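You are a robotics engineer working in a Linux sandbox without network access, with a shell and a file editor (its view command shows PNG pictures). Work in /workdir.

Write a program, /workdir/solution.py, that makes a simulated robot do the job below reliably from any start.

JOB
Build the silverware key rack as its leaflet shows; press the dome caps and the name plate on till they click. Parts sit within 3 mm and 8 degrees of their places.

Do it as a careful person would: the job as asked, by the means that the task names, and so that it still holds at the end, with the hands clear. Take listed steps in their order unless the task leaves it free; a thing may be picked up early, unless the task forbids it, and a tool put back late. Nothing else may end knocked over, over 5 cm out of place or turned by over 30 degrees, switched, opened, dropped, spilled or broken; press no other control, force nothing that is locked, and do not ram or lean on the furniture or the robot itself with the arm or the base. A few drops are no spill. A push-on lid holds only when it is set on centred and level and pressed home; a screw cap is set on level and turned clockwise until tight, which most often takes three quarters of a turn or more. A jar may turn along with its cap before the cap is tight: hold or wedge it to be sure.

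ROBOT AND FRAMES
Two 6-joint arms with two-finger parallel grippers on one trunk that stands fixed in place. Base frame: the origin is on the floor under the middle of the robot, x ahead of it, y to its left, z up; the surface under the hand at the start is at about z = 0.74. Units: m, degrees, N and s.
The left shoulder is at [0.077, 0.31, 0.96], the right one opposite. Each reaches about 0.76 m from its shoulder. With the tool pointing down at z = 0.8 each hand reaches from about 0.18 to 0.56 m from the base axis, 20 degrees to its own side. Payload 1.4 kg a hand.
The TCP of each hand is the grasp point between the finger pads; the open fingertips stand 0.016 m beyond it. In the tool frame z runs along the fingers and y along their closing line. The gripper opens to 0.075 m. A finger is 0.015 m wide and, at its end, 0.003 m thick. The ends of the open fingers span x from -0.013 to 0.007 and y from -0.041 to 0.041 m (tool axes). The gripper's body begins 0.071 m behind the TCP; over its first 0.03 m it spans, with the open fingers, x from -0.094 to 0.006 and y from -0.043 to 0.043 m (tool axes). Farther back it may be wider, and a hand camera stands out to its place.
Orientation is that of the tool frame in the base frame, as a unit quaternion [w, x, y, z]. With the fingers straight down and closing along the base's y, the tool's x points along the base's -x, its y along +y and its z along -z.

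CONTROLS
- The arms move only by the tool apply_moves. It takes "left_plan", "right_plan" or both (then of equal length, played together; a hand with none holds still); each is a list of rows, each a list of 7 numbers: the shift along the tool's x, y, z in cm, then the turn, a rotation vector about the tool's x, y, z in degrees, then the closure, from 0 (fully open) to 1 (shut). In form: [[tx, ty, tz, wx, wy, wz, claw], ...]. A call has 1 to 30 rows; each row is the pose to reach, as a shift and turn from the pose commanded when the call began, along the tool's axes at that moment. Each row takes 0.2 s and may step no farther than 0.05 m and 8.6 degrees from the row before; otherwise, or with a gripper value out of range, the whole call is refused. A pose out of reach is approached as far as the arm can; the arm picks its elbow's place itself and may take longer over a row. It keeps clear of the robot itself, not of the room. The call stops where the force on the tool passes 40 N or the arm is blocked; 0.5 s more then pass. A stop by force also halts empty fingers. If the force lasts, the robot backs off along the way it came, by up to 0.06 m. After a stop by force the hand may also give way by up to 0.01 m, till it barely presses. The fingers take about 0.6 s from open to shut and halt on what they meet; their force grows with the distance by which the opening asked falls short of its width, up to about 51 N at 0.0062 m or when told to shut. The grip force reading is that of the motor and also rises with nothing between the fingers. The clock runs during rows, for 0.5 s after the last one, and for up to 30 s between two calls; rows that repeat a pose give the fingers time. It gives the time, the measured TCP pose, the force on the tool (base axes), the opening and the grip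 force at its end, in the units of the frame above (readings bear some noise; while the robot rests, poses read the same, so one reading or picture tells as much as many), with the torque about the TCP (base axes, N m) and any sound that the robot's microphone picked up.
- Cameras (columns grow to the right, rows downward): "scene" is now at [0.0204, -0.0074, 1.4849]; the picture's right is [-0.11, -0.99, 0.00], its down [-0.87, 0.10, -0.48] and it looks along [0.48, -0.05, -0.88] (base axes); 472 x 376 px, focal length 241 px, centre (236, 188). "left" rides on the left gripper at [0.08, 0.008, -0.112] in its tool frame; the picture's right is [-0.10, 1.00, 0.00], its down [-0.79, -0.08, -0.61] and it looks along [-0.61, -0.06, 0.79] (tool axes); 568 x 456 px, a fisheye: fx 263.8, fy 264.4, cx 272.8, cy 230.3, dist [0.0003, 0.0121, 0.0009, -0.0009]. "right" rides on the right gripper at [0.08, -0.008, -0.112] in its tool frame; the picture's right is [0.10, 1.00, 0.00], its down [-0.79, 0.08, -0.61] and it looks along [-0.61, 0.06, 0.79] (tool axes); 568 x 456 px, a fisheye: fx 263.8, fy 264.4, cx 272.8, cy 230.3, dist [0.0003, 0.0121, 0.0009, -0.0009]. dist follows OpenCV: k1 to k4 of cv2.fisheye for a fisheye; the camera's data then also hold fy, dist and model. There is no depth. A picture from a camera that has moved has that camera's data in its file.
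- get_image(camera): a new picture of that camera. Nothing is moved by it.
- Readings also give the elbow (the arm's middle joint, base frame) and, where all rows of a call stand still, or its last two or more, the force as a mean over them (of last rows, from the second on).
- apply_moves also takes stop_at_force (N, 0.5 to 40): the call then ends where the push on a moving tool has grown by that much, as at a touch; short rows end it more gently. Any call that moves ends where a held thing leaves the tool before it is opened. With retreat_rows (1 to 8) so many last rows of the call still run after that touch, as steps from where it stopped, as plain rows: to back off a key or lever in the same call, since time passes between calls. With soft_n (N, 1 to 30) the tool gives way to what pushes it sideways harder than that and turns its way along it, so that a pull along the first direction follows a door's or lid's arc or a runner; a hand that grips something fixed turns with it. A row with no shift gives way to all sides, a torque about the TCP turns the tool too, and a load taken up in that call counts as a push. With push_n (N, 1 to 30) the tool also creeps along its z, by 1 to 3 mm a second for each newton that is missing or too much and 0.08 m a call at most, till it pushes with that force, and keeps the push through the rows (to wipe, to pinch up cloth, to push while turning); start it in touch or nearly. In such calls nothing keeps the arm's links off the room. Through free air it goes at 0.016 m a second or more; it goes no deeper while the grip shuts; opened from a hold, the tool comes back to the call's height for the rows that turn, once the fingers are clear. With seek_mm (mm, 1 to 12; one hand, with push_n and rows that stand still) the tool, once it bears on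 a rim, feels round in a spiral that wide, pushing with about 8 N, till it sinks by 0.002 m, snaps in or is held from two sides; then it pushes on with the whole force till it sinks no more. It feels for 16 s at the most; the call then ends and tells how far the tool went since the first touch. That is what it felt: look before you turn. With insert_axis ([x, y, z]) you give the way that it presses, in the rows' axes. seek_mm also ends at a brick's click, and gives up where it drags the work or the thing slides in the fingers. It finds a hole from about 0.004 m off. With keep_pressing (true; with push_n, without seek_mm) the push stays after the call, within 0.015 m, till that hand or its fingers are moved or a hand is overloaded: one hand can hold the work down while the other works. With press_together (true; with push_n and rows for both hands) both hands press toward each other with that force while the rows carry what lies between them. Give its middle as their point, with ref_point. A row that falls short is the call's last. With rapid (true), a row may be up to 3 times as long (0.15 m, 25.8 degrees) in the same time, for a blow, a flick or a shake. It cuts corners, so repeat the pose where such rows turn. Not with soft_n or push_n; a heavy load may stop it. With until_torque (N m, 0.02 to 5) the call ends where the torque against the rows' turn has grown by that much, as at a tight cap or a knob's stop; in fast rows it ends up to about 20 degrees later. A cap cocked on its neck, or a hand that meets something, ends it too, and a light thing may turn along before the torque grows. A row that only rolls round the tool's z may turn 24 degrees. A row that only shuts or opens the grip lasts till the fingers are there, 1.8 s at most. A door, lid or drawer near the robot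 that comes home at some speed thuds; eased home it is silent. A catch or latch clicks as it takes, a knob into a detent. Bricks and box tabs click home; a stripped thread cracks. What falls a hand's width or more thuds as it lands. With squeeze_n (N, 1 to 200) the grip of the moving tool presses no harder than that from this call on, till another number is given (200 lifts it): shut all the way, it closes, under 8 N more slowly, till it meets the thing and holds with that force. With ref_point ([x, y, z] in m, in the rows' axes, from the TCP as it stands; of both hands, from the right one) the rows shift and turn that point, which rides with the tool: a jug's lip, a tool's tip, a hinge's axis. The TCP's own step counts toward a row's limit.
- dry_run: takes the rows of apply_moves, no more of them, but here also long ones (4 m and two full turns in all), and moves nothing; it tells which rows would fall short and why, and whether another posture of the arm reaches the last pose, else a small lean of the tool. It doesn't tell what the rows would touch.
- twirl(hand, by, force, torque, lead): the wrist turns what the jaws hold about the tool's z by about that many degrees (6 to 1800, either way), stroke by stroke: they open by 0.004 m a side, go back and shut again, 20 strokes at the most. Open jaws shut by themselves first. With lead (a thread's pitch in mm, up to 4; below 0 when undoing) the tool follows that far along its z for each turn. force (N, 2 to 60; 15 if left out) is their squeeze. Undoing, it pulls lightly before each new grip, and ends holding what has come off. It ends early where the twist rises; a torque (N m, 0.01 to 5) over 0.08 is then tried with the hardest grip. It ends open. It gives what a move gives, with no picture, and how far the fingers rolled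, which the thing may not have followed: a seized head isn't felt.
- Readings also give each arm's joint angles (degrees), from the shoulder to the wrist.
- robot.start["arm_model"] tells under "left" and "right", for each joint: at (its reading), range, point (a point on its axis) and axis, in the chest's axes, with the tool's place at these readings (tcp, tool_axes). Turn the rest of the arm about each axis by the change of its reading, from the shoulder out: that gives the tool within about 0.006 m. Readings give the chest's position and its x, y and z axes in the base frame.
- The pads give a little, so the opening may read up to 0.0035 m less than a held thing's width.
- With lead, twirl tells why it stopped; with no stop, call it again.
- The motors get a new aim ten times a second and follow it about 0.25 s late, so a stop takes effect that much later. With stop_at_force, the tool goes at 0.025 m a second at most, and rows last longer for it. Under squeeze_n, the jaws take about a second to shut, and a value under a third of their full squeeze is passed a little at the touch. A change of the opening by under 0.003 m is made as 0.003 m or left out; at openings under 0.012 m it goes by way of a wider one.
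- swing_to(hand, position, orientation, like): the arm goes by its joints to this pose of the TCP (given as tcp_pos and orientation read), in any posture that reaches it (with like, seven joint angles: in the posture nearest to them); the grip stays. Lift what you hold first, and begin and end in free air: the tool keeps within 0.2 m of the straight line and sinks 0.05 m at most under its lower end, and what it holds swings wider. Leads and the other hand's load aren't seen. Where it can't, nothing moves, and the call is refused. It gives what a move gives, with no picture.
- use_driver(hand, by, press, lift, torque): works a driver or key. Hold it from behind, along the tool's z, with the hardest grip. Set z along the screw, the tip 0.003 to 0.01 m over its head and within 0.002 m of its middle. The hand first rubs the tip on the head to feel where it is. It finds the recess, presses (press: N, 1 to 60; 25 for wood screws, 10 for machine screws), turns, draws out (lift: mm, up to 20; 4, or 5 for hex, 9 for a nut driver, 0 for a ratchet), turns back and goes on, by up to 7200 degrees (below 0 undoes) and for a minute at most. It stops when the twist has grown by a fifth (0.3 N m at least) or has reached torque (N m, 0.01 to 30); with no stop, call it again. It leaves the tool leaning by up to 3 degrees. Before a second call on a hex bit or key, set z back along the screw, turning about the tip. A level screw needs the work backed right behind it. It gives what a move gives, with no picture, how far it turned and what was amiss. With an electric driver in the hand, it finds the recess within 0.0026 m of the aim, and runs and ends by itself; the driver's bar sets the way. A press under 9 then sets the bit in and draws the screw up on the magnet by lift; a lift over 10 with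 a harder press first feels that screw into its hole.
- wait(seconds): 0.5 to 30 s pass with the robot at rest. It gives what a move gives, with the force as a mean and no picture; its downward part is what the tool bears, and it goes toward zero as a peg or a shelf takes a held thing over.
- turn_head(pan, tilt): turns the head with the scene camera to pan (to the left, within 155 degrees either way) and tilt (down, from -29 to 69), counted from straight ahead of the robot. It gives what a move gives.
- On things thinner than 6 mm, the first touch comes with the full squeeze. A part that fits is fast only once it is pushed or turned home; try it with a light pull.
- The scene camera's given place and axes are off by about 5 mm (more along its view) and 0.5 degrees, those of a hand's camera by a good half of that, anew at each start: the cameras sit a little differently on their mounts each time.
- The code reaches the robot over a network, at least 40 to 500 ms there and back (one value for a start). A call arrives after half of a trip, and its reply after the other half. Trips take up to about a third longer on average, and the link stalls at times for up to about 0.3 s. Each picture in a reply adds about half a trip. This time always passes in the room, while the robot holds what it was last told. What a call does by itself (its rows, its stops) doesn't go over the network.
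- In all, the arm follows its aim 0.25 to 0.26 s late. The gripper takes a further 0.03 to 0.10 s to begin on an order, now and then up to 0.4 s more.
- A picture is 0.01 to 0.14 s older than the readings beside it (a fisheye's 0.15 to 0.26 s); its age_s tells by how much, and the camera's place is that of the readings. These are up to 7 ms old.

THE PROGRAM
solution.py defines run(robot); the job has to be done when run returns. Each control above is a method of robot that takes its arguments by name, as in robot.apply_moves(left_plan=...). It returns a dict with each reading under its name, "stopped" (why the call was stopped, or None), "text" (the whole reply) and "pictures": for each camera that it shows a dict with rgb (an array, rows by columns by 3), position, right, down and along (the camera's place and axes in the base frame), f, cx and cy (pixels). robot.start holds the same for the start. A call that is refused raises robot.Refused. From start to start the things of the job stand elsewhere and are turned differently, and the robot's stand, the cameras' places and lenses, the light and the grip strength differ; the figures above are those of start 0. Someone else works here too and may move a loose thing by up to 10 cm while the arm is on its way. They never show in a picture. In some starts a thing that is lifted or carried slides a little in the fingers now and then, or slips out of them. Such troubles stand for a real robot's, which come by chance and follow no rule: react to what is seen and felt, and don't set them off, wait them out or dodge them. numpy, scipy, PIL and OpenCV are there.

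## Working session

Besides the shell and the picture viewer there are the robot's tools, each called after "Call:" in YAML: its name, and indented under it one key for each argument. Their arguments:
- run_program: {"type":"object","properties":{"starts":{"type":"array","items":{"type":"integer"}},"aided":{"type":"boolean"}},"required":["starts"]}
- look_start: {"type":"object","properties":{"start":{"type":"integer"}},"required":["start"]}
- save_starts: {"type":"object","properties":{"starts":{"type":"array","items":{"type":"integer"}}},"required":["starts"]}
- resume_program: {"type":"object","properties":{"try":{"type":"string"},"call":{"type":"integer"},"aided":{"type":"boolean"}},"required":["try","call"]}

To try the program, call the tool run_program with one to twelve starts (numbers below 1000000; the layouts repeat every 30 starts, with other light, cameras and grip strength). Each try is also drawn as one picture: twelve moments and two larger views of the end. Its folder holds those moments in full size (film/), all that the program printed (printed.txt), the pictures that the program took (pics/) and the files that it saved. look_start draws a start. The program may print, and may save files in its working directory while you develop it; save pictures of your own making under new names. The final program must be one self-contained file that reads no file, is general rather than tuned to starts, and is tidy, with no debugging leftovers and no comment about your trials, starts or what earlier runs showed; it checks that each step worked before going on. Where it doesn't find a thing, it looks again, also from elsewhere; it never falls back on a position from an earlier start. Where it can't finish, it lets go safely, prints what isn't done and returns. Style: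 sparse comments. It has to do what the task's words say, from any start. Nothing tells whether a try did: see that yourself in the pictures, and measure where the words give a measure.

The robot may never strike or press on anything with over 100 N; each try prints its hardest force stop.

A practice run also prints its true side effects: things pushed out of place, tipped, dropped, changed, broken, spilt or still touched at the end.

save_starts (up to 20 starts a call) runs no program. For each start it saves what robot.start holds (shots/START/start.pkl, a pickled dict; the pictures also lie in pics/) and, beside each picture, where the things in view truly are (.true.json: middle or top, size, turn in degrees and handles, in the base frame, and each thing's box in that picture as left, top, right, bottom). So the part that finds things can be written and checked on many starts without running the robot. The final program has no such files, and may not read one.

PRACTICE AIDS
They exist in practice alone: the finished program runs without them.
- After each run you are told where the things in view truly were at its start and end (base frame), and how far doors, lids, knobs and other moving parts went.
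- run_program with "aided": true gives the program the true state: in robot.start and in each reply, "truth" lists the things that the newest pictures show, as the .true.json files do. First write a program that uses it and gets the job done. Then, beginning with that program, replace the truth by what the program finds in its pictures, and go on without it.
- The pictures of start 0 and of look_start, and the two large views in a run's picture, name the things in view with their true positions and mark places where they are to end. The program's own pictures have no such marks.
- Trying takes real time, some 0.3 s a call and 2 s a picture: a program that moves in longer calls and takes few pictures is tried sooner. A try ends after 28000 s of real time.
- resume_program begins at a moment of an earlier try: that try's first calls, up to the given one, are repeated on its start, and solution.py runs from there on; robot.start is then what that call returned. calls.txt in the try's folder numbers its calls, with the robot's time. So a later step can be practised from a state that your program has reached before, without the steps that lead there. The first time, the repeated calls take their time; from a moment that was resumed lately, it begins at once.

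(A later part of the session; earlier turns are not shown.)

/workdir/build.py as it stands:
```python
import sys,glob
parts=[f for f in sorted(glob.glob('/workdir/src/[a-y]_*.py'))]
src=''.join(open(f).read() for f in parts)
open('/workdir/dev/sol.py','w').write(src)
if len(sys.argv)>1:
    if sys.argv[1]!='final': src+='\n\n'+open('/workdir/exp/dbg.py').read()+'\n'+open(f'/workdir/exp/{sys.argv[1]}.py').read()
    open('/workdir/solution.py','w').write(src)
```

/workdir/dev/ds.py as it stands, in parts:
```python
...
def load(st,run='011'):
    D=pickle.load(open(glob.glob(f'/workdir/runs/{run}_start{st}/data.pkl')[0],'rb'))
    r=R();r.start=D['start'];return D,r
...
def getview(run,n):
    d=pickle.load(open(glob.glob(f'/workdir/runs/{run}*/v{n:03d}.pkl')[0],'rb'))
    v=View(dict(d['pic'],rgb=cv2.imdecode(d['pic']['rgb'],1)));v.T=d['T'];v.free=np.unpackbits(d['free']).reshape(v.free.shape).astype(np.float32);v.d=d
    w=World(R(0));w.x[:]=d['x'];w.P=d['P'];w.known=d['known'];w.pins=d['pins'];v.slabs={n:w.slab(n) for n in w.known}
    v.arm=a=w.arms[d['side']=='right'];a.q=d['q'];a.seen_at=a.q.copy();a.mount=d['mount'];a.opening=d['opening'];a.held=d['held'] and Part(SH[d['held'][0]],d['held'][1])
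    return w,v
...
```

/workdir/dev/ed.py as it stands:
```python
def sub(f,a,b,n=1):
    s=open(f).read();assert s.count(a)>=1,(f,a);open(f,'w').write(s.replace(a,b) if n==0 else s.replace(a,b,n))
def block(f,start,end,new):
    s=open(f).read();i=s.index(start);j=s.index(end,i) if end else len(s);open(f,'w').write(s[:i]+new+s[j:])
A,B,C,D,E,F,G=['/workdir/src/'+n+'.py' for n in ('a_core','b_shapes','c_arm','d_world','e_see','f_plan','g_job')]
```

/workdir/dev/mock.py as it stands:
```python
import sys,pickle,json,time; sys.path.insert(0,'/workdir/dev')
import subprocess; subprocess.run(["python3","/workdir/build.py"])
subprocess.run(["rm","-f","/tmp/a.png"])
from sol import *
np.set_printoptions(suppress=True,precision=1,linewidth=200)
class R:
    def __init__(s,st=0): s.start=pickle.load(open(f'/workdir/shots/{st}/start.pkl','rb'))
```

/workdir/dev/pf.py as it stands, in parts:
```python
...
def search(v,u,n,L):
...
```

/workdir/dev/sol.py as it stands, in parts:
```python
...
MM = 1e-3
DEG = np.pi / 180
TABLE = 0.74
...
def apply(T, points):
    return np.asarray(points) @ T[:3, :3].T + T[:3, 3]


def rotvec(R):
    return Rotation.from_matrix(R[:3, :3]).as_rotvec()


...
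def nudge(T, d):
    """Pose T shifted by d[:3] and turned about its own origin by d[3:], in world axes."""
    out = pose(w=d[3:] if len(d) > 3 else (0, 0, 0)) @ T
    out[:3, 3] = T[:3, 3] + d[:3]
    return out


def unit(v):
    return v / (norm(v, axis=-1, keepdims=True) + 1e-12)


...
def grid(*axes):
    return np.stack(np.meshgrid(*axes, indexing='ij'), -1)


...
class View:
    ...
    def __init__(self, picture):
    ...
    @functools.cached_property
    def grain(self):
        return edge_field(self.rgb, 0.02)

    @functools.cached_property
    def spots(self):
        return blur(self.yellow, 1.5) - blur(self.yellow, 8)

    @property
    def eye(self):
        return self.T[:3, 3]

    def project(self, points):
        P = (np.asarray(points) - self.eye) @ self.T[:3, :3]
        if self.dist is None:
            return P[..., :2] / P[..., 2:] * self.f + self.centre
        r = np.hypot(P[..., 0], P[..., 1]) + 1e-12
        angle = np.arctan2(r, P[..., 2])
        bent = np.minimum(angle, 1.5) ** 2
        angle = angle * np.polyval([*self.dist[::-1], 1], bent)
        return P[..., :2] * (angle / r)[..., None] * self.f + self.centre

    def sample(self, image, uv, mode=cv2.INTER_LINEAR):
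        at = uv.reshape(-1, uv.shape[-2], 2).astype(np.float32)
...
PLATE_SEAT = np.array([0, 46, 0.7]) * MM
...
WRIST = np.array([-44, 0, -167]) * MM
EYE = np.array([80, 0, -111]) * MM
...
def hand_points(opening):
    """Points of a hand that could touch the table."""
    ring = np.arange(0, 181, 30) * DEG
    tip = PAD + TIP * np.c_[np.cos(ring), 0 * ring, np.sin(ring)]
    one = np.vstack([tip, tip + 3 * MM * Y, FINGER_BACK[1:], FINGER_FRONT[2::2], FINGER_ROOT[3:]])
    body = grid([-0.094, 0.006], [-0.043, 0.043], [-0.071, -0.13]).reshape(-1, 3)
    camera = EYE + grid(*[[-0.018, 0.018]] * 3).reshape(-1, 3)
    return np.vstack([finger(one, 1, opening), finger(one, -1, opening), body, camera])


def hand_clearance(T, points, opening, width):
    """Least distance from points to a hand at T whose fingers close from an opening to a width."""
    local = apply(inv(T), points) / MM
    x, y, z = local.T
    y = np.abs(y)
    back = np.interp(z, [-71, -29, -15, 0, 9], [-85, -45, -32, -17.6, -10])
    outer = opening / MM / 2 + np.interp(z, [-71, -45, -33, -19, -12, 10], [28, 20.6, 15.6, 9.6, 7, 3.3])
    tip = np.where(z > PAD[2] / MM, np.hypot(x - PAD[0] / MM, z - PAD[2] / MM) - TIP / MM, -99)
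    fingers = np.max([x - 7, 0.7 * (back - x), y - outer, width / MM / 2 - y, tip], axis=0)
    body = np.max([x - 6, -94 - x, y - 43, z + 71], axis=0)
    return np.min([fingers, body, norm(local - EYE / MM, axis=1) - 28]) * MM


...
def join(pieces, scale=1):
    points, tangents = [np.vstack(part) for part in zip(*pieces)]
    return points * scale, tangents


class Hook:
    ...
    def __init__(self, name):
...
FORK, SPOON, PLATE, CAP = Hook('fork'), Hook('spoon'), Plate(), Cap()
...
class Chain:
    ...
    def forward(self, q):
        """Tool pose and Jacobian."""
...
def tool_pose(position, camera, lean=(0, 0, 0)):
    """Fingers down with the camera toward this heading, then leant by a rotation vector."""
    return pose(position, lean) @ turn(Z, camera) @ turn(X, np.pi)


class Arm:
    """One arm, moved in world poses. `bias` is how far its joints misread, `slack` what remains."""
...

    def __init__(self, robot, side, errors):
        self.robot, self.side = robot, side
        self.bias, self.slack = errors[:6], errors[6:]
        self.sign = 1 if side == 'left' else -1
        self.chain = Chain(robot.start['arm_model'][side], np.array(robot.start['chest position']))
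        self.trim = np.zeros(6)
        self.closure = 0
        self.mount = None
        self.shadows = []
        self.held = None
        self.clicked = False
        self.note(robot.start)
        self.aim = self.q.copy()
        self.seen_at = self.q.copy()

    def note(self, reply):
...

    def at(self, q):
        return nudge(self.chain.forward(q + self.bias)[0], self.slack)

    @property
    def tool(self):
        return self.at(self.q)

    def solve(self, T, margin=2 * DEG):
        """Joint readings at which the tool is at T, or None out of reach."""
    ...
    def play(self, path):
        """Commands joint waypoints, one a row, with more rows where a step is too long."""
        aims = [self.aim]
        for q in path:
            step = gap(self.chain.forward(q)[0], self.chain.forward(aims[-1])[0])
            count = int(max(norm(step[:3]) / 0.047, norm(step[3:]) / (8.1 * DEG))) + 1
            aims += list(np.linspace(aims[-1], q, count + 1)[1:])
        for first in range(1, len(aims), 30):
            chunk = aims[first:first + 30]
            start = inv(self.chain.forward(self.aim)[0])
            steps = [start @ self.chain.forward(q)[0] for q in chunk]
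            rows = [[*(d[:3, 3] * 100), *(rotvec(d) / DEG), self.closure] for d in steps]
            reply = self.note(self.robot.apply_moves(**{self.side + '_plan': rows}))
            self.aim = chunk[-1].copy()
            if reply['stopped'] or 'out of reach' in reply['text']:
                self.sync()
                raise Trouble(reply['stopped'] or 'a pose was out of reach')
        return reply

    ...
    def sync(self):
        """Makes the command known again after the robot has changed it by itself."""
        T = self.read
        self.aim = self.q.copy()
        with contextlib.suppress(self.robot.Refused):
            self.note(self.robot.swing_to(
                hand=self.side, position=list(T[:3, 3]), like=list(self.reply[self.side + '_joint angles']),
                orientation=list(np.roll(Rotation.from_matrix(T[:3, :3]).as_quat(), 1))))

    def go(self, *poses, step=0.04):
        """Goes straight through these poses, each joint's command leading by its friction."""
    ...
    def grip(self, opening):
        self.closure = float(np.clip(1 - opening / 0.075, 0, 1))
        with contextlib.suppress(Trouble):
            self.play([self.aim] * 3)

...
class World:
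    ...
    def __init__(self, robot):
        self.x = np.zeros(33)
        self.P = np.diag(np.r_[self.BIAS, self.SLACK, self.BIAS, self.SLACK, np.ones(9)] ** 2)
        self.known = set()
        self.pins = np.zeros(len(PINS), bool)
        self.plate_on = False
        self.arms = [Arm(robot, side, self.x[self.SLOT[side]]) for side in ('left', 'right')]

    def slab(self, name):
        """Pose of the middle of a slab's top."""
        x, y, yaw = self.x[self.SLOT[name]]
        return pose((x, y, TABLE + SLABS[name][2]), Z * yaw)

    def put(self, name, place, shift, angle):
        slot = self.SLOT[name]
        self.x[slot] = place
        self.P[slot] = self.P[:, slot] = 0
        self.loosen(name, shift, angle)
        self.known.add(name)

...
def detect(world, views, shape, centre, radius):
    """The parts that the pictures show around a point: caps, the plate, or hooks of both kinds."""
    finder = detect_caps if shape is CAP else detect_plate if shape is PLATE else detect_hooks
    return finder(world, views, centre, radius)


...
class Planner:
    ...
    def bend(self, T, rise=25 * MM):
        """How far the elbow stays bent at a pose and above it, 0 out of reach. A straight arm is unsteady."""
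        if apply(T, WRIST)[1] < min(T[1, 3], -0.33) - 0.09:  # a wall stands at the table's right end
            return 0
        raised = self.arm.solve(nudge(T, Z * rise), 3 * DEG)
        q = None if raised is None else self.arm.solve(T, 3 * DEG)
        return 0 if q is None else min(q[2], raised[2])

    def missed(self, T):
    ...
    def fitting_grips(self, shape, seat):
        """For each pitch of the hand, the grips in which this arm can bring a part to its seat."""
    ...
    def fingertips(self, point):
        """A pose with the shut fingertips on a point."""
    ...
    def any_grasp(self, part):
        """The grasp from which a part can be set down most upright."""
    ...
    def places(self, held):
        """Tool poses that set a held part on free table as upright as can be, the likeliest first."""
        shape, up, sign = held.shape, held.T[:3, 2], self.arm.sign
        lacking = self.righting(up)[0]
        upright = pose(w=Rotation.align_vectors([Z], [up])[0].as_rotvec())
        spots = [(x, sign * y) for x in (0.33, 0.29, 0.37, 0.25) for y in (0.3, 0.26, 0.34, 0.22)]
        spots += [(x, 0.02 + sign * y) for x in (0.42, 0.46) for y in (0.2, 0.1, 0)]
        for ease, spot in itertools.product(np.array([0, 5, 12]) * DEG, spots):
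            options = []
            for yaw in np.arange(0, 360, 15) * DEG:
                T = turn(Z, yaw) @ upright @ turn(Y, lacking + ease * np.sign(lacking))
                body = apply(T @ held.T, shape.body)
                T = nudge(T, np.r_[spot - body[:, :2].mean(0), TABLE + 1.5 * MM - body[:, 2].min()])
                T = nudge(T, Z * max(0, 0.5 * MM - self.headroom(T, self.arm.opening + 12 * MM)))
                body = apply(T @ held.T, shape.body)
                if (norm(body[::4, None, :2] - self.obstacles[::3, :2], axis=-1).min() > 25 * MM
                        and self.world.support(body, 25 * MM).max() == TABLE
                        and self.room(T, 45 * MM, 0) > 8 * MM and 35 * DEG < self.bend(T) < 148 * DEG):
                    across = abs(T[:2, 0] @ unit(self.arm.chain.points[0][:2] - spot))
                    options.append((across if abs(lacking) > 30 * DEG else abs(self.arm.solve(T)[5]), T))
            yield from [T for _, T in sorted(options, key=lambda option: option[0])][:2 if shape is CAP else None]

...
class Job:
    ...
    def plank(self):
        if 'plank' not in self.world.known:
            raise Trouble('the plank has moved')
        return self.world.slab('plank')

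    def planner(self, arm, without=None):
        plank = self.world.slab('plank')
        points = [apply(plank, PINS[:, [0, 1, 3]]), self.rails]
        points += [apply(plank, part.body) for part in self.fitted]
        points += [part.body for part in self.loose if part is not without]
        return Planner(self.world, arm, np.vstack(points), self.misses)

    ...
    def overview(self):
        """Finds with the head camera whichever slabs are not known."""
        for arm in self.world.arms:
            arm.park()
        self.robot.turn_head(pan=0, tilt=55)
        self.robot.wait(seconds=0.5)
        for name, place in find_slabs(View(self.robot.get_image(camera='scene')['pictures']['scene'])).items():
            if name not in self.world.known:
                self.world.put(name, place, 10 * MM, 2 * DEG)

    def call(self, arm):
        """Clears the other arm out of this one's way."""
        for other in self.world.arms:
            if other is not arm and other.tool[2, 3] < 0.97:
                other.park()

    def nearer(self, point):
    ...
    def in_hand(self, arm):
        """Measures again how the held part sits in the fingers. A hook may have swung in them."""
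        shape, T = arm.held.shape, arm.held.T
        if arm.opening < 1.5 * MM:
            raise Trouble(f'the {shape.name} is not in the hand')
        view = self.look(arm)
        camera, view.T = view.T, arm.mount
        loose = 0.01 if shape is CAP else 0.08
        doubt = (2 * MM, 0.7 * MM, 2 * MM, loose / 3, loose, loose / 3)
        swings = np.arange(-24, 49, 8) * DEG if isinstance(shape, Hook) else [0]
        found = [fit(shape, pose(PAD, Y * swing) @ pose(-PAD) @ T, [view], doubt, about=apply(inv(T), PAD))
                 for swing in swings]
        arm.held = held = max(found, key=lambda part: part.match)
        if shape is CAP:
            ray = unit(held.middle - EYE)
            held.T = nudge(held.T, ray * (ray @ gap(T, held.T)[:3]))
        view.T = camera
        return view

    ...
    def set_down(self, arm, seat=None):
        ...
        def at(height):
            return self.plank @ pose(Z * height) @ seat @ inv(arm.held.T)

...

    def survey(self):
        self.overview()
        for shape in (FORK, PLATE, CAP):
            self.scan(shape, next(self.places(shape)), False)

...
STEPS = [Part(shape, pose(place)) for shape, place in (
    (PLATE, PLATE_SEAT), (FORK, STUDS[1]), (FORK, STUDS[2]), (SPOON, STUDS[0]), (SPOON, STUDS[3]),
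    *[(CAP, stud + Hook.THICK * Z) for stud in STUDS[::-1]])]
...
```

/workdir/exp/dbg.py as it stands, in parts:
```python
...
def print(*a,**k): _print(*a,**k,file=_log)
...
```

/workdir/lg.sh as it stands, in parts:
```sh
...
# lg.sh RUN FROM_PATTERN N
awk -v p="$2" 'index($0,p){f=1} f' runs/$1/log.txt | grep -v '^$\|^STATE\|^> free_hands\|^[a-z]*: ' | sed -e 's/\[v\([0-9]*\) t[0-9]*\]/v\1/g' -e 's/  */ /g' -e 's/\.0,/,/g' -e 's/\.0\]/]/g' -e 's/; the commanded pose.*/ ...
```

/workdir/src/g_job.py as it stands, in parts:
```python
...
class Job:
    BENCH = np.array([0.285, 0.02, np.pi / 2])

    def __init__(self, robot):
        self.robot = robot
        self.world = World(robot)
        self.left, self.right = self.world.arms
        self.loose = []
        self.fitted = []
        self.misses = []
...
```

```bash
cd /workdir && grep -v '^$\|^STATE\|^> free_hands\|^[a-z]*: \|TRUE' runs/033_start116/log.txt | sed -e 's/  */ /g' -e 's/\.0,/,/g' -e 's/\.0\]/]/g' | head -42 | cut -c1-300; grep -n swing runs/033_start116/calls.txt
```

```text
> overview
[v1 t13] p59/59 [v2 t16] p30/31 detect [('spoon', [539, 264, 759], 0, 0.64), ('fork', [585, 438, 757], 0, 0.62), ('spoon', [551, 323, 759], 0, 0.52), ('fork', [574, 379, 757], 0, 0.49)]
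[v3 t32] p57/57 [v4 t35] p65/65 detect [('plate', [553, -254, 764], 0, 0.74)]
[v5 t39] p59/59 [v6 t42] p68/68 detect [('cap', [546, -338, 758], 0, 0.78), ('cap', [439, -196, 749], 0, 0.7), ('cap', [463, -344, 757], 0, 0.67), ('cap', [596, -255, 752], 25, 0.52), ('cap', [558, -207, 758], 87, 0.48)]
[v7 t46] p175/176 > drag_plank
[v8 t59] p100/101 settle [-2.1 0.7 -2.9] [v9 t63] p88/90 settle [-0.6 0.4 -0.1] STOPPED apply_moves stopped in row 3 (left hand): the held thing left the tool; the commanded pose is now the measured one
 TROUBLE stopped in row 3 (left hand): the held thing left the tool; the commanded pose is now the measured one
[v10 t93] t11/20 > overview
[v11 t107] p152/152 > drag_plank
[v12 t113] p101/101 settle [ 1.9 -0.3 1.5] [v13 t117] p80/80 settle [0.3 0.5 0. ] [v14 t135] p162/162 
=== MOUNT plate [ 0. 46. 0.7]
[v15 t143] [v16 t147] p49/49 detect [('plate', [552, -242, 763], 0, 0.82)]
> pick right
[v17 t155] settle [-0.7 -0.9 -2.8] [v18 t166] settle [-0.4 -0.6 -1.3] [v19 t173] o20.9 held pad [ 0.4 -0.1 5.8] up [-0.4 0.6] m 0.83
> thread right
[v20 t184] p77/77 o20.9 held pad [-0.1 -0.2 6.5] up [0.1 0.7] m 0.86 on plank [-1.9 50.8 16.3] [ 0.5 -0.3 -0.9]
settle [-0.8 1.9 0.2] [v21 t191] p77/83 o20.9 held pad [-0.1 -0.2 6.7] up [0.3 0.8] m 0.86 on plank [ 2.2 47.7 9.4] [ 0. -0.4 0.2]
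[v22 t195] p81/82 o20.9 held pad [-0.1 -0.2 6.6] up [0.6 1.2] m 0.87 on plank [ 2.3 47.4 6.5] [-0.3 -0.5 0.1]
[v23 t199] p78/78 o20.9 held pad [-0.1 -0.3 6.6] up [0.9 1.4] m 0.87 on plank [ 0.1 46.2 2.4] [-0.1 -0.2 0. ]
[v24 t200] p78/79 o20.9 held pad [-0.3 -0.3 6.9] up [0.9 1.8] m 0.86 on plank [ 1.1 45.8 1.9] [-0.5 -0.2 -0. ]
> let_go right
> sits right
[v25 t207] p178/179 [v26 t210] p131/131 = True
> press right
[v27 t215] p143/144 settle [-0.4 0.5 0.5] > push right
 TEXT heard: snap
 clicked True
=== MOUNT fork [-35. -6. 0.]
[v28 t239] [v29 t242] detect [('fork', [571, 396, 758], 0, 0.6), ('fork', [583, 454, 757], 0, 0.57)]
> pick left
[v30 t250] settle [ 0.5 -1.3 2.5] [v31 t254] settle [-1.1 0.2 -0.9] [v32 t275] o12.5 held pad [ 0.2 -58.7 32.9] up [-11.8 -0.2] m 0.24
> set_down left
[v33 t283] p49/49 o12.5 settle [ 2.1 -1.2 1.6] > let_go left
[v34 t294] p68/68 [v35 t298] p33/33 detect [('fork', [334, 299, 749], 0, 0.61)]
> pick left
[v36 t304] p55/55 settle [1.1 0.1 0.1] [v37 t312] p51/52 settle [-0.7 0. -0.9] STOPPED apply_moves stopped in row 5 (left hand): the held thing left the tool; the commanded pose is now the measured one
 TROUBLE stopped in row 5 (left hand): the held thing left the tool; the commanded pose is now the measured one
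[v38 t333] p163/163 
=== MOUNT fork [-35. -6. 0.]
[v39 t340] p81/81 [v40 t343] p116/116 detect [('fork', [334, 295, 748], 0, 0.64)]
[v41 t353] [v42 t357] detect [('spoon', [549, 339, 758], 0, 0.6), ('fork', [572, 396, 756], 0, 0.57)]
> pick left
34:34 85.8 s swing_to
143:143 323.5 s swing_to
229:229 521.1 s swing_to
351:351 795.3 s swing_to
373:373 847.9 s swing_to
982:982 2208.1 s swing_to
```

```bash
cd /workdir && grep -v '^$\|^STATE\|^> free_hands\|^[a-z]*: \|TRUE\|held pad' runs/033_start116/log.txt | sed -e 's/  */ /g' -e 's/\.0,/,/g' -e 's/\.0\]/]/g' -e 's/detect.*//' -e 's/; the commanded.*//'| sed -n 34,100p | grep -n "right\|STOPPED" | cut -c1-200; cd dev; python3 - <<'E'
from ds import *
np.set_printoptions(suppress=True,precision=2)
for k in range(9):
    S=pickle.load(open(f'/workdir/runs/033_start116/st{k}.pkl','rb'))
    print(k,[(a['trim']/DEG) for a in S['arms']],S['arms'][1]['aim']/DEG)
for n in (147,148,151,152):
    w,v=getview('033_start116',n);print(n,v.arm.q/DEG)
E
```

```text
15: STOPPED apply_moves stopped in row 5 (left hand): the held thing left the tool
44:[v108 t776] settle [-0.1 -0.8 -2.1] [v109 t780] settle [-0.8 -0.1 -0.5] STOPPED apply_moves stopped in row 4 (left hand): the held thing left the tool
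51:[v115 t836] settle [ 0. -0.3 0.5] [v116 t840] settle [ 1.1 -0.2 0.4] STOPPED apply_moves stopped in row 4 (left hand): the held thing left the tool
0 [array([ 0.12, -0.41, -0.15,  0.08,  0.04,  0.06]), array([0., 0., 0., 0., 0., 0.])] [-13.86 -11.42 109.47  74.84  89.14 -12.67]
1 [array([-0.13, -0.  , -0.13, -0.07, -0.09, -0.15]), array([ 0.26, -0.89, -0.42,  0.42,  0.41, -0.13])] [52.72 46.17 64.9  71.74 91.43 -0.84]
2 [array([-0.1 , -0.1 , -0.11, -0.15,  0.05, -0.17]), array([ 0.26, -0.89, -0.42,  0.42,  0.41, -0.13])] [52.86 46.42 64.29 72.48 91.24 -1.3 ]
3 [array([-0.07, -0.24, -0.05, -0.06, -0.02, -0.04]), array([ 0.26, -0.89, -0.42,  0.42,  0.41, -0.13])] [-14.31 -14.97 108.71  77.16  88.55 -14.08]
4 [array([-0.04, -0.3 , -0.01, -0.05, -0.03, -0.03]), array([ 0.26, -0.89, -0.42,  0.42,  0.41, -0.13])] [52.84 46.54 64.13 72.65 90.96 -1.4 ]
5 [array([ 0.08, -0.24, -0.19,  0.12,  0.04,  0.05]), array([-0.71,  1.4 ,  1.4 , -1.4 ,  1.4 , -0.95])] [-15.45 -12.19 110.22  75.78  89.41 -15.07]
6 [array([ 0.08, -0.24, -0.19,  0.12,  0.04,  0.05]), array([ 0.02, -0.47,  0.09, -0.25, -0.11,  0.03])] [ 56.42  53.62  59.99  66.8   89.99 113.66]
7 [array([ 0.08, -0.24, -0.19,  0.12,  0.04,  0.05]), array([ 0.02, -0.15,  0.05, -0.12,  0.06,  0.05])] [ 62.35  42.8   80.66  57.41  91.94 -93.46]
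8 [array([ 0.08, -0.24, -0.19,  0.12,  0.04,  0.05]), array([ 0.  , -0.01, -0.48,  0.2 ,  0.  ,  0.07])] [50.76 41.91 81.96 58.05 90.58  0.27]
147 [-10.04  54.06  68.8   59.11  93.47 105.84]
148 [ -9.14  57.39  69.54  56.    91.52 106.16]
151 [ 53.45  58.25  66.45  61.25  89.87 106.88]
152 [ 53.33  57.68  67.32  57.49  91.11 108.02]
```

```bash
cd /workdir && cat > solution.py <<'E'
import numpy as np
def run(robot):
    def loop():
        r=robot.apply_moves(right_plan=[[0,0,4,0,0,0,0],[0,0,8,0,0,0,0],[0,0,8,0,0,0,0],[0,0,4,0,0,0,0],[0,0,0,0,0,0,0],[0,0,0,0,0,0,0]])
        return np.round(np.array(r['right_tcp_pos'])*1e3,1).tolist()
    print('plain',[loop() for _ in range(3)])
    out=[]
    for k in range(3):
        s=(-1)**k
        r=robot.apply_moves(left_plan=[[0,0,4*s,0,0,0,0]]);out.append(loop())
    print('left moves',out)
    out=[]
    for k in range(3):
        r=robot.wait(seconds=.5)
        r=robot.swing_to(hand='left',position=list(r['left_tcp_pos']),orientation=list(r['left_orientation']),like=list(r['left_joint angles']));out.append(loop())
    print('left swing',out)
    out=[]
    for k in range(3):
        s=(-1)**k
        r=robot.apply_moves(left_plan=[[0,0,4*s,0,0,0,0]],stop_at_force=0.5);out.append(loop());print(r['stopped'])
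    print('left stop',out)
    out=[]
    for k in range(3):
        r=robot.apply_moves(left_plan=[[0,0,-4*i,0,0,0,0] for i in range(1,25)]);print(r['stopped'],[l for l in r['text'].split('\n') if 'reach' in l]);out.append(loop())
    print('left reach',out)
E
```

```text
(no output)
```

Call:
run_program:
  starts: [0]
  aided: true

```text
start 0: the program ran to its end; ended at 41 s after 30 calls; force stops 0; side effects: none; picture: runs/034_start0/film.png
truly, at the start (base frame, m): key rack plank middle [0.527, -0.075, 0.749], turned -90.0 degrees; spoon hook middle [0.539, 0.217, 0.769], turned -92.0 degrees; fork hook middle [0.536, 0.371, 0.769], turned 104.0 degrees; fork hook middle [0.545, 0.277, 0.769], turned -92.0 degrees; spoon hook middle [0.537, 0.157, 0.769], turned -92.0 degrees; dome cap middle [0.438, -0.457, 0.75], turned -162.0 degrees; dome cap middle [0.524, -0.255, 0.755], turned 72.0 degrees; dome cap middle [0.432, -0.364, 0.747], turned -75.0 degrees; dome cap middle [0.505, -0.322, 0.755], turned -134.0 degrees; name plate middle [0.545, -0.35, 0.762], turned -90.0 degrees; trim board middle [0.51, -0.35, 0.75], turned -90.0 degrees; hook board middle [0.544, 0.247, 0.744], turned -92.0 degrees
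truly, at the end (base frame, m): key rack plank middle [0.527, -0.075, 0.749], turned -90.0 degrees; spoon hook middle [0.539, 0.217, 0.769], turned -92.0 degrees; fork hook middle [0.536, 0.371, 0.769], turned 104.0 degrees; fork hook middle [0.545, 0.277, 0.769], turned -92.0 degrees; spoon hook middle [0.537, 0.157, 0.769], turned -92.0 degrees; dome cap middle [0.438, -0.457, 0.75], turned -162.0 degrees; dome cap middle [0.524, -0.255, 0.755], turned 72.0 degrees; dome cap middle [0.432, -0.364, 0.747], turned -75.0 degrees; dome cap middle [0.505, -0.322, 0.755], turned -134.0 degrees; name plate middle [0.545, -0.35, 0.762], turned -90.0 degrees; trim board middle [0.51, -0.35, 0.75], turned -90.0 degrees; hook board middle [0.544, 0.247, 0.744], turned -92.0 degrees
plain [[253.2, -479.3, 968.7], [253.4, -479.3, 967.7], [253.8, -479.5, 968.4]]
left moves [[254.0, -479.2, 967.5], [253.6, -479.8, 967.5], [253.7, -479.2, 967.2]]
left swing [[252.7, -479.1, 967.3], [253.5, -479.3, 968.6], [253.9, -480.2, 968.8]]
stopped in row 1 (left hand): the force on the tool changed by as much as was asked; the commanded pose now lies on the row's line, as far along as the tool got
stopped in row 1 (left hand): the force on the tool changed by as much as was asked; the commanded pose now lies on the row's line, as far along as the tool got
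stopped in row 1 (left hand): the force on the tool changed by as much as was asked; the commanded pose now lies on the row's line, as far along as the tool got
left stop [[253.4, -479.7, 964.9], [253.6, -479.4, 959.8], [253.2, -479.2, 955.0]]
None ['left hand out of reach, approached as far as the arm can: row 2 (row 2: joint 4 at its end (1 is at the shoulder); short by 0.023 m and 0.0 degrees)']
None ['left hand out of reach, approached as far as the arm can: row 1 (row 1: joint 4 at its end (1 is at the shoulder); short by 0.04 m and 0.0 degrees)']
None ['left hand out of reach, approached as far as the arm can: row 1 (row 1: joint 4 at its end (1 is at the shoulder); short by 0.04 m and 0.0 degrees)']
left reach [[252.9, -479.1, 956.0], [252.3, -478.9, 956.5], [252.2, -479.1, 955.6]]
```

```bash
cd /workdir/dev && python3 - <<'E'
from ds import *
import re
np.set_printoptions(suppress=True,precision=3)
O=[]
for f in sorted(glob.glob('/workdir/runs/03[23]*/log.txt')):
    L=open(f).read()
    for m in re.finditer(r'> press \w+\n\[v(\d+)',L):
        O.append(pickle.load(open(f.replace('log.txt','v%03d.pkl'%int(m.group(1))),'rb'))['opening']*1e3)
print(np.round(O,2))
# platform edge: planes through the eye and the edge
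pl=[]
for n,pts in ((88,[(705,740),(800,862)]),(98,[(1010,1000-20),(1330,815)]),(80,[(432,760),(441,860)])):
    w,v=getview('033_start139',n)
    x0={88:500,98:1000,80:0}[n]
    uv=(np.array(pts)-[x0,700])*568/500
    d=(uv-v.centre)/v.f;th=norm(d,axis=1);ray=np.c_[unit(d)*np.sin(th)[:,None],np.cos(th)]@v.T[:3,:3].T
    print(n,v.eye)
    for z in (.74,.78,.82,.86,.9): print('  ',z,[(v.eye+r*(z-v.eye[2])/r[2])[:2] for r in ray])
E
```

```text
[0. 0. 0. 0. 0. 0. 0. 0. 0. 0. 0. 0. 0. 0. 0. 0. 0. 0. 0. 0. 0. 0. 0. 0.]
88 [0.175 0.302 0.955]
   0.74 [array([0.195, 0.278]), array([0.203, 0.432])]
   0.78 [array([0.191, 0.282]), array([0.198, 0.408])]
   0.82 [array([0.188, 0.287]), array([0.193, 0.384])]
   0.86 [array([0.184, 0.291]), array([0.187, 0.36 ])]
   0.9 [array([0.18 , 0.296]), array([0.182, 0.335])]
98 [0.154 0.274 0.919]
   0.74 [array([0.173, 0.071]), array([0.214, 0.428])]
   0.78 [array([0.169, 0.116]), array([0.201, 0.393])]
   0.82 [array([0.164, 0.162]), array([0.187, 0.359])]
   0.86 [array([0.16 , 0.207]), array([0.174, 0.324])]
   0.9 [array([0.156, 0.252]), array([0.16, 0.29])]
80 [ 0.252 -0.052  0.984]
   0.74 [array([0.036, 0.034]), array([0.04 , 0.187])]
   0.78 [array([0.072, 0.02 ]), array([0.074, 0.147])]
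   0.82 [array([0.107, 0.006]), array([0.109, 0.108])]
   0.86 [array([ 0.142, -0.009]), array([0.144, 0.069])]
   0.9 [array([ 0.178, -0.023]), array([0.179, 0.03 ])]
```

```bash
cd /workdir && python3 build.py && cp dev/sol.py solution.py && cat >> solution.py <<'E'

def run(robot):
    j=Job(robot);a=j.left;seen=set()
    for y,z,cam,lean in ((.3,.76,180,0),(.3,.80,180,0),(.3,.84,180,0),(.3,.76,90,0),(.3,.76,0,0),(.3,.76,90,20),(.3,.76,180,20),(.05,.76,180,0),(.05,.76,90,0),(.05,.76,120,0),(.45,.76,180,0)):
        last=None
        for x in np.arange(.33,.13,-.01):
            T=tool_pose((x,y,z),cam*DEG,-Y*lean*DEG);M=tool_pose((.36,y,.86),cam*DEG,-Y*lean*DEG)
            if a.solve(T) is None: why='ik';break
            rows=[[*(d[:3,3]*100),*(rotvec(d)/DEG),0] for d in (inv(a.read)@M,inv(a.read)@T)]
            t=robot.dry_run(left_plan=rows)['text']
            if 'row 2' in t: why=t[t.index('row 2'):][:90];break
            last=x
        P=apply(T,hand_points(.075));print(y,z,cam,lean,'fails at x %.2f'%x,'minx %.3f'%P[:,0].min(),'wrist',apply(T,WRIST).round(3),why)
E
```

```text
(no output)
```

Call:
run_program:
  starts: [0]
  aided: true

```text
start 0: the program ran to its end; ended at 11 s after 115 calls; force stops 0; side effects: none; picture: runs/035_start0/film.png
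truly, at the start (base frame, m): key rack plank middle [0.527, -0.075, 0.749], turned -90.0 degrees; spoon hook middle [0.539, 0.217, 0.769], turned -92.0 degrees; fork hook middle [0.536, 0.371, 0.769], turned 104.0 degrees; fork hook middle [0.545, 0.277, 0.769], turned -92.0 degrees; spoon hook middle [0.537, 0.157, 0.769], turned -92.0 degrees; dome cap middle [0.438, -0.457, 0.75], turned -162.0 degrees; dome cap middle [0.524, -0.255, 0.755], turned 72.0 degrees; dome cap middle [0.432, -0.364, 0.747], turned -75.0 degrees; dome cap middle [0.505, -0.322, 0.755], turned -134.0 degrees; name plate middle [0.545, -0.35, 0.762], turned -90.0 degrees; trim board middle [0.51, -0.35, 0.75], turned -90.0 degrees; hook board middle [0.544, 0.247, 0.744], turned -92.0 degrees
truly, at the end (base frame, m): key rack plank middle [0.527, -0.075, 0.749], turned -90.0 degrees; spoon hook middle [0.539, 0.217, 0.769], turned -92.0 degrees; fork hook middle [0.536, 0.371, 0.769], turned 104.0 degrees; fork hook middle [0.545, 0.277, 0.769], turned -92.0 degrees; spoon hook middle [0.537, 0.157, 0.769], turned -92.0 degrees; dome cap middle [0.438, -0.457, 0.75], turned -162.0 degrees; dome cap middle [0.524, -0.255, 0.755], turned 72.0 degrees; dome cap middle [0.432, -0.364, 0.747], turned -75.0 degrees; dome cap middle [0.505, -0.322, 0.755], turned -134.0 degrees; name plate middle [0.545, -0.35, 0.762], turned -90.0 degrees; trim board middle [0.51, -0.35, 0.75], turned -90.0 degrees; hook board middle [0.544, 0.247, 0.744], turned -92.0 degrees
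0.3 0.76 180 0 fails at x 0.20 minx 0.102 wrist [0.244 0.3   0.927] row 2 (row 2: the arm would meet the robot's body; short by 0.007 m and 0.0 degrees; no cl
0.3 0.8 180 0 fails at x 0.21 minx 0.112 wrist [0.254 0.3   0.967] row 2 (row 2: the arm would meet the robot's body; short by 0.01 m and 0.0 degrees; no cle
0.3 0.84 180 0 fails at x 0.22 minx 0.122 wrist [0.264 0.3   1.007] row 2 (row 2: the arm would meet the robot's body; short by 0.009 m and 0.0 degrees; no cl
0.3 0.76 90 0 fails at x 0.23 minx 0.166 wrist [0.23  0.256 0.927] ik
0.3 0.76 0 0 fails at x 0.33 minx 0.236 wrist [0.286 0.3   0.927] ik
0.3 0.76 90 20 fails at x 0.32 minx 0.235 wrist [0.263 0.256 0.917] ik
0.3 0.76 180 20 fails at x 0.30 minx 0.164 wrist [0.284 0.3   0.932] row 2 (row 2: the arm would meet the robot's body; short by 0.005 m and 0.0 degrees; no cl
0.05 0.76 180 0 fails at x 0.16 minx 0.062 wrist [0.204 0.05  0.927] row 2 (row 2: the arm would meet the robot's body; short by 0.012 m and 0.0 degrees; no cl
0.05 0.76 90 0 fails at x 0.22 minx 0.156 wrist [0.22  0.006 0.927] row 2 (row 2: the arm would meet the robot's body; short by 0.009 m and 0.0 degrees; no cl
0.05 0.76 120 0 fails at x 0.21 minx 0.145 wrist [0.232 0.012 0.927] row 2 (row 2: the arm would meet the robot's body; short by 0.016 m and 0.0 degrees; no cl
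0.45 0.76 180 0 fails at x 0.16 minx 0.062 wrist [0.204 0.45  0.927] row 2 (row 2: the arm would meet the robot's body; short by 0.013 m and 0.0 degrees; no cl
```

```bash
cd /workdir/dev && python3 - <<'E'
from ed import *
sub(F,'''        if apply(T, WRIST)[1] < min(T[1, 3], -0.33) - 0.09:  # a wall stands at the table's right end
            return 0
        raised = self.arm.solve(nudge(T, Z * rise), 3 * DEG)
        q = None if raised is None else self.arm.solve(T, 3 * DEG)
        return 0 if q is None else min(q[2], raised[2])
''','''        wrist, eye = apply(T, [WRIST, EYE])
        near_wall = wrist[1] < min(T[1, 3], -0.33) - 0.09
        near_trunk = wrist[0] < 0.225 or eye[0] < 0.17
        raised = None if near_wall or near_trunk else self.arm.solve(nudge(T, Z * rise), 3 * DEG)
        q = None if raised is None else self.arm.solve(T, 3 * DEG)
        return 0 if q is None or q[2] > 148 * DEG else min(q[2], raised[2])
''')
sub(F,"35 * DEG < self.bend(T) < 148 * DEG","self.bend(T) > 35 * DEG")
sub(C,'''                self.sync()
                raise''','''                for arm in self.pair:
                    arm.note(reply)
                    arm.sync()
                raise''')
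sub(C,'''"""Makes the command known again after the robot has changed it by itself."""''','''"""Makes the command known again. A stop of either arm changes the commands of both."""''')
sub(C,'''    def __init__(self, robot, side, errors):
        self.robot, self.side = robot, side
''','''    def __init__(self, robot, side, errors, pair):
        self.robot, self.side, self.pair = robot, side, pair
''')
sub(D,'''        self.arms = [Arm(robot, side, self.x[self.SLOT[side]]) for side in ('left', 'right')]
''','''        self.arms = []
        self.arms += [Arm(robot, side, self.x[self.SLOT[side]], self.arms) for side in ('left', 'right')]
''')
sub(C,'''    def at(self, q):
        return nudge(self.chain.forward(q + self.bias)[0], self.slack)

    @property
    def tool(self):
        return self.at(self.q)
''','''    @property
    def tool(self):
        return nudge(self.chain.forward(self.q + self.bias)[0], self.slack)

    @property
    def empty(self):
        return self.opening < 0.3 * MM
''')
sub(G,"        if arm.opening < 1.5 * MM:\n","        if arm.empty:\n")
block(G,"        for arm in self.world.arms:\n            if arm.held or arm.tool","    def survey",'''        for arm in self.world.arms:
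            arm.trim[:] = 0
            if arm.held or arm.tool[2, 3] < TABLE + 0.08:
                self.unsure.append(np.r_[arm.tool[:2, 3], TABLE])
                if arm.empty or not arm.held:
                    arm.held = None
                    arm.grip(max(arm.opening, 30 * MM))
                arm.go(arm.raised(arm.tool, 40 * MM), step=0.02)
            if arm.held:
                if 'plank' not in self.world.known:
                    self.overview()
                self.set_down(arm)

''')
E
grep -n "\.at(" ../src/*.py; cd .. && python3 build.py && cd dev && python3 - <<'E'
from ds import *
np.set_printoptions(suppress=True,precision=3)
j=Job(R(5))
for x in (.27,.285,.295,.31,.32):
    out=[]
    for y,yaw in ((0.02,90),(.036,100),(.036,80),(.004,100),(.004,80)):
        j.world.put('plank',[x,y,yaw*DEG],1,1);s=''
        for k,p in enumerate(STEPS):
            j.fitted=STEPS[:k]
            n=[sum(map(bool,j.planner(a).fitting_grips(p.shape,j.plank@p.T))) for a in j.world.arms]
            s+='%d%d '%tuple(n)
        j.fitted=[]
        try: j.planner(j.right).fingertips(apply(j.plank,PLATE_SEAT+.004*Z));s+='P'
        except Trouble: s+='-'
        out.append(s)
    print(x,' | '.join(out))
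S=pickle.load(open('/workdir/runs/033_start139/st2.pkl','rb'))
V={n:getview('033_start139',n) for n in (87,88)}
w=V[88][0];j.world.x[:]=w.x;j.world.known=w.known
p=detect(w,[V[87][1],V[88][1]],FORK,np.array([.22,.35,.75]),.07)[0];print(p.middle,p.T[:3,:3])
g=j.planner(j.left).any_grasp(p);print(g and (p.T@g[0],j.left.solve(p.T@g[0])/DEG))
E
```

```text
0.27 00 55 55 55 53 55 55 55 55 P | 50 55 55 55 53 55 55 55 55 P | 05 55 55 55 52 55 55 55 55 P | 50 55 55 45 54 55 55 55 55 P | 05 55 55 45 54 55 55 55 55 P
0.285 55 55 55 45 53 55 55 55 55 P | 55 55 54 55 52 55 55 55 55 P | 55 55 55 55 52 54 55 55 55 P | 55 55 55 45 54 55 55 55 55 P | 55 55 55 45 53 55 55 55 55 P
0.295 55 55 55 45 52 55 55 55 55 P | 55 55 54 45 52 55 55 55 55 P | 55 55 55 45 51 54 55 55 55 P | 55 55 55 35 53 55 55 55 55 P | 55 55 55 45 53 55 55 55 55 P
0.31 55 55 54 45 52 55 55 55 55 P | 55 55 54 45 52 55 55 55 55 P | 55 55 54 45 51 53 55 55 55 P | 55 55 54 35 53 55 55 55 55 P | 55 55 55 35 52 55 55 55 55 P
0.32 55 55 54 35 52 55 55 55 55 P | 55 55 54 45 52 54 55 55 55 P | 55 55 54 45 50 53 55 55 55 P | 55 55 54 25 53 55 55 55 55 P | 55 45 55 35 52 55 55 55 55 P
[0.218 0.352 0.753] [[ 0.176  0.305  0.936]
 [ 0.008  0.95  -0.311]
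 [-0.984  0.062  0.165]]
None
```

```bash
cd /workdir && sed -i 's/BENCH = np.array(\[0.285,/BENCH = np.array([0.296,/' src/g_job.py && f(){ grep -v '^$\|^STATE\|^> free_hands\|^[a-z]*: ' runs/$1/log.txt | sed -e 's/\[v\([0-9]*\) t[0-9]*\]/v\1/g' -e 's/  */ /g' -e 's/\.0,/,/g' -e 's/\.0\]/]/g' -e 's/; the commanded pose.*//' | grep -B$3 -A$4 "$2" | cut -c1-220; echo ------; }; f 033_start115 "TROUBLE the spoon" 14 12; f 033_start95 "STOPPED.*40 N" 7 3; f 033_start118 "TROUBLE the plate is not" 3 1
```

```text
v62 p26/26 o12.8 settle [2.5 0.4 1.4] > let_go left
v63 p66/66 v64 p27/27 detect [('spoon', [333, 300, 750], 0, 0.6)]
> pick left
v65 settle [1.3 0. 0.8] v66 settle [-0.2 0.5 -0.7] v67 o12.6 held pad [ -0.1 -58.4 31.2] up [-15.7 -0.1] m 0.80
> thread left
v68 p85/85 o12.6 held pad [ -0.1 -59.2 30.3] up [-13.9 0. ] m 0.86 on plank [-103.5 -1.7 17.1] [-2. -0.8 0.5]
settle [-1. 0.1 -1.4] v69 p87/87 o12.6 held pad [ -0.2 -59.2 30.4] up [-14.4 0.1] m 0.86 on plank [-103.7 -6.1 10.4] [ 0.5 -0. 0.1]
v70 p88/88 o12.6 held pad [ -0.1 -59. 30.6] up [-15. 0.1] m 0.86 on plank [-104.9 -3. 5.2] [ 0.8 -0.2 -0. ]
v71 p85/85 o12.6 held pad [ -0.2 -58.7 31. ] up [-15.6 0.2] m 0.85 on plank [-105.4 -4.5 5.2] [ 0.8 0. -0.1]
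v72 p84/86 o12.6 held pad [ -0.2 -58.6 31.4] up [-18.8 0.2] m 0.82 on plank [-105.8 -4.6 5.7] [ 3.7 0.3 -0.3]
> let_go left
> sits left
v73 p96/99 v74 p109/111 v75 p108/110 v76 p98/100 = False
v77 p190/198 v78 p97/101 detect [('spoon', [333, -95, 764], 11, 0.72), ('fork', [318, -25, 759], 0, 0.7)]
 TROUBLE the spoon is not home
 TRUE spoon hook [0.329, -0.093, 0.776] 94.0 10 [0.747, 0.805] rel [-106. -25.7 26. ] 0
v79 p154/156 
=== MOUNT spoon [-105. -6. 0.]
v80 p154/157 v81 p108/117 detect [('spoon', [332, -94, 764], 10, 0.71), ('fork', [317, -24, 758], 0, 0.7)]
> pick right
v82 p136/139 settle [0.8 1.4 1.6] v83 p117/120 settle [-0.8 -0.1 1.4] v84 p131/131 o12.6 held pad [ 0.2 -55.1 36.3] up [-12. 0.2] m 0.87 on plank [-104.7 -6.2 42.2] [11.8 -0.2 0.5]
> set_down right
v85 p67/70 o12.6 settle [ 0.6 -0.1 0.8] > let_go right
v86 p25/25 v87 p58/58 detect [('spoon', [331, -299, 750], 0, 0.62)]
> pick right
v88 p53/53 settle [-0.2 -0.5 0.4] v89 p41/41 settle [-0.5 0.4 -0.4] v90 p54/54 o12.6 held pad [ 0.1 -56.6 32.8] up [-16.7 -0. ] m 0.81
> thread right
------
> let_go right
 TRUE dome cap [0.29, -0.013, 0.76] 75.0 0 [0.753, 0.767] rel [-34.7 -5.8 10. ] -12
 TRUE dome cap [0.297, 0.127, 0.76] 163.0 0 [0.753, 0.767] rel [105.4 -5.5 10. ] 76
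 TRUE dome cap [0.294, 0.057, 0.76] -33.0 0 [0.753, 0.767] rel [35.4 -6.2 10. ] -120
=== MOUNT cap [-105. -6. 2.3]
v155 v156 detect [('cap', [553, -432, 745], 176, 0.8)]
> pick right
v157 STOPPED apply_moves stopped in row 5 (right hand): the force on the tool passed its limit at 40 N (the readings are from after the stop)
 TROUBLE stopped in row 5 (right hand): the force on the tool passed its limit at 40 N (the readings are from after the stop)
 TRUE dome cap [0.29, -0.013, 0.76] 75.0 0 [0.753, 0.767] rel [-34.7 -5.8 10. ] -12
 TRUE dome cap [0.297, 0.127, 0.76] 163.0 0 [0.753, 0.767] rel [105.4 -5.5 10. ] 76
------
v18 v19 p36/36 detect [('plate', [535, -296, 762], 0, 0.8)]
> pick right
v20 settle [-1.2 -0.6 -2.7] v21 settle [ 1.7 -0.8 3. ] 
 TROUBLE the plate is not in the hand
v22 p165/165 
------
```

```bash
cd /workdir/dev && python3 - <<'E'
from ds import *
np.set_printoptions(suppress=True,precision=3)
for n in (157,):
    w,v=getview('033_start95',n);a=v.arm
    print(n,a.tool[:3],a.q/DEG,'wrist',apply(a.tool,WRIST),'eye',apply(a.tool,EYE),a.opening)
    P=apply(a.tool,hand_points(.03));print('  low',P[P[:,2].argmin()], 'miny',P[:,1].min(), w.slab('trim board')[:2,3])
E
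python3 vw.py 033_start95 156 157; grep -A14 "STOPPED.*40 N" ../runs/033_start95/log.txt | grep -v TRUE | cut -c1-200 | tail -7; grep -n "v157" ../runs/033_start95/log.txt | cut -c1-30;  grep -B4 -A1 swing ../runs/033_start95/calls.txt | tail -6
```

```text
157 [[-0.028 -0.998  0.051  0.553]
 [-0.828 -0.005 -0.561 -0.424]
 [ 0.56  -0.058 -0.827  0.778]] [  0.746  63.43   67.298  46.249 123.433 -88.975] wrist [ 0.545 -0.294  0.891] eye [ 0.545 -0.428  0.915] 0.0321
  low [ 0.536 -0.429  0.76 ] miny -0.4534720050096747 [ 0.562 -0.306]
[v158 t1206] p133/133 
=== MOUNT cap [-105.    -6.     2.3]
STATE st8 clock 1206.4
[v159 t1211] [v160 t1214]   detect [('cap', [554.0, -432.0, 745.0], 175, 0.78)]
[v161 t1218] [v162 t1222]   detect [('cap', [554.0, -432.0, 745.0], 175, 0.8)]
> pick right
[v163 t1230] settle [ 0.8 -1.1  0.9] [v164 t1234] settle [2.4 1.8 4.7] [v165 t1260] o16.2   held pad [ 0.8 -2.5  0.9] up [41.1  0.4] m 0.47
204:[v157 t1196]   STOPPED app
514 1191.8 s apply_moves
515 1195.8 s apply_moves
516 1196.1 s get_image
517 1197.8 s apply_moves
518 1198.7 s swing_to
519 1200.0 s apply_moves
```

View /tmp/a.png

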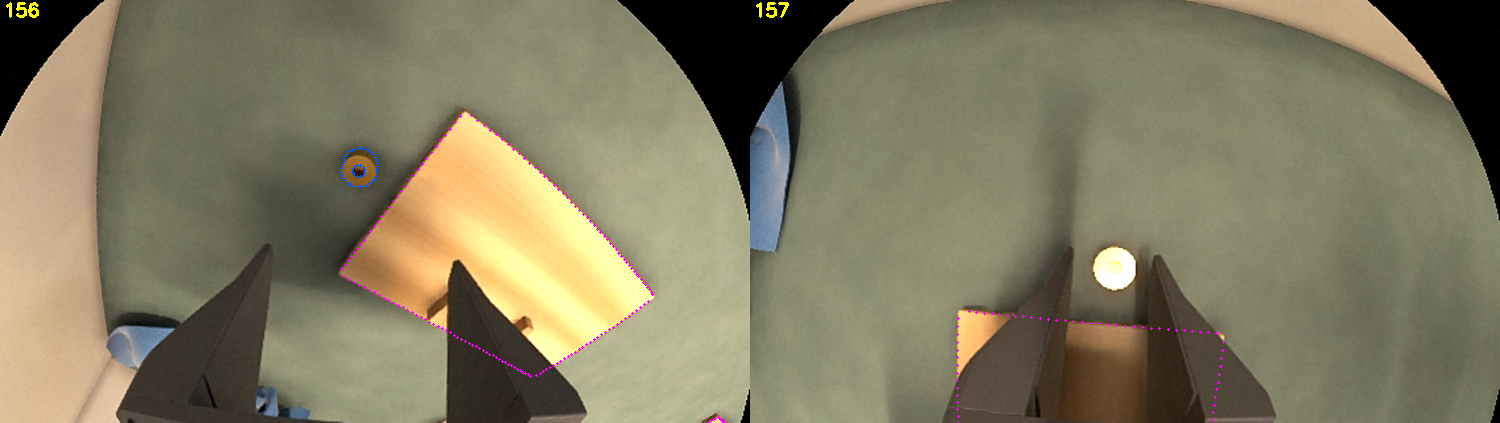

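```bash
cd /workdir/dev && python3 - <<'E'
from ed import *
sub(B,"body = grid([-0.094, 0.006], [-0.043, 0.043], [-0.071, -0.13]).reshape(-1, 3)","body = grid([-0.098, 0.006], [-0.043, 0.043], [-0.066, -0.13]).reshape(-1, 3)")
sub(B,"body = np.max([x - 6, -94 - x, y - 43, z + 71], axis=0)","body = np.max([x - 6, -94 - x, y - 43, z + 71], axis=0) - 7")
E
cd .. && python3 build.py && awk 'length>120{print FILENAME": "FNR": "$0}' src/*.py; python3 -m pyflakes dev/sol.py 2>&1 | head; grep -n "#" src/*.py | grep -v -- "-----"
```

```text
src/e_see.py: 208:             for at in peaks(best, 2, 30) if best[at] > 0.1 for lift in (-8 * MM, 2 * MM, 12 * MM) for spin in (0, np.pi)]
src/f_plan.py: 194:     """The pinch across two pins, or the plate, that takes the plank farthest along a route: arm, grip, opening, places."""
src/g_job.py: 143:                 shows = [view.sample(view.spots, view.project(p)) @ view.sees(p) / (view.sees(p).sum() + 1) for p in pins]
src/g_job.py: 180:             if norm(off[:2]) < (30 if self.fitted else 16) * MM and abs(wrap(off[2])) < (16 if self.fitted else 10) * DEG:
python3.13: No module named pyflakes
src/g_job.py:267:                # A cap's distance from the camera shows poorly; setting it on the stud, off centre, tells.
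```

```bash
cd /workdir && for r in runs/03[23]*; do python3 - $r <<'E'
import sys,re
L=open(sys.argv[1]+'/log.txt').read().split('\n');out=[];m=s=''
for l in L:
    if l.startswith('=== MOUNT'): m=l.split()[2][:2]
    if re.search(r'> (drag|pick|thread|set_down|push|let_go)',l): s=re.findall(r'> (\w+)',l)[-1]
    if 'STOPPED' in l and 'left the tool' in l: out.append((m if s!='drag_plank' else '')+':'+s[:4]+re.search(r'row (\d+)',l).group(1))
if out: print(sys.argv[1][5:],*out)
E
done
```

```text
032_start101 :drag9 sp:thre5
032_start103 pl:pick4 sp:thre5
032_start104 sp:set_5
032_start90 :drag18 :drag8 :drag8
032_start92 :drag9
032_start93 :drag30 sp:pick4
033_start106 :drag9 :drag9 :drag8 :drag8 :drag7 :drag11
033_start107 :drag19
033_start113 :drag16
033_start114 :drag11
033_start116 :drag3 fo:pick5 fo:thre5 sp:pick4 sp:pick4 ca:set_12
033_start118 :drag9
033_start139 :drag16 :drag16 :drag15
033_start95 :drag29
```

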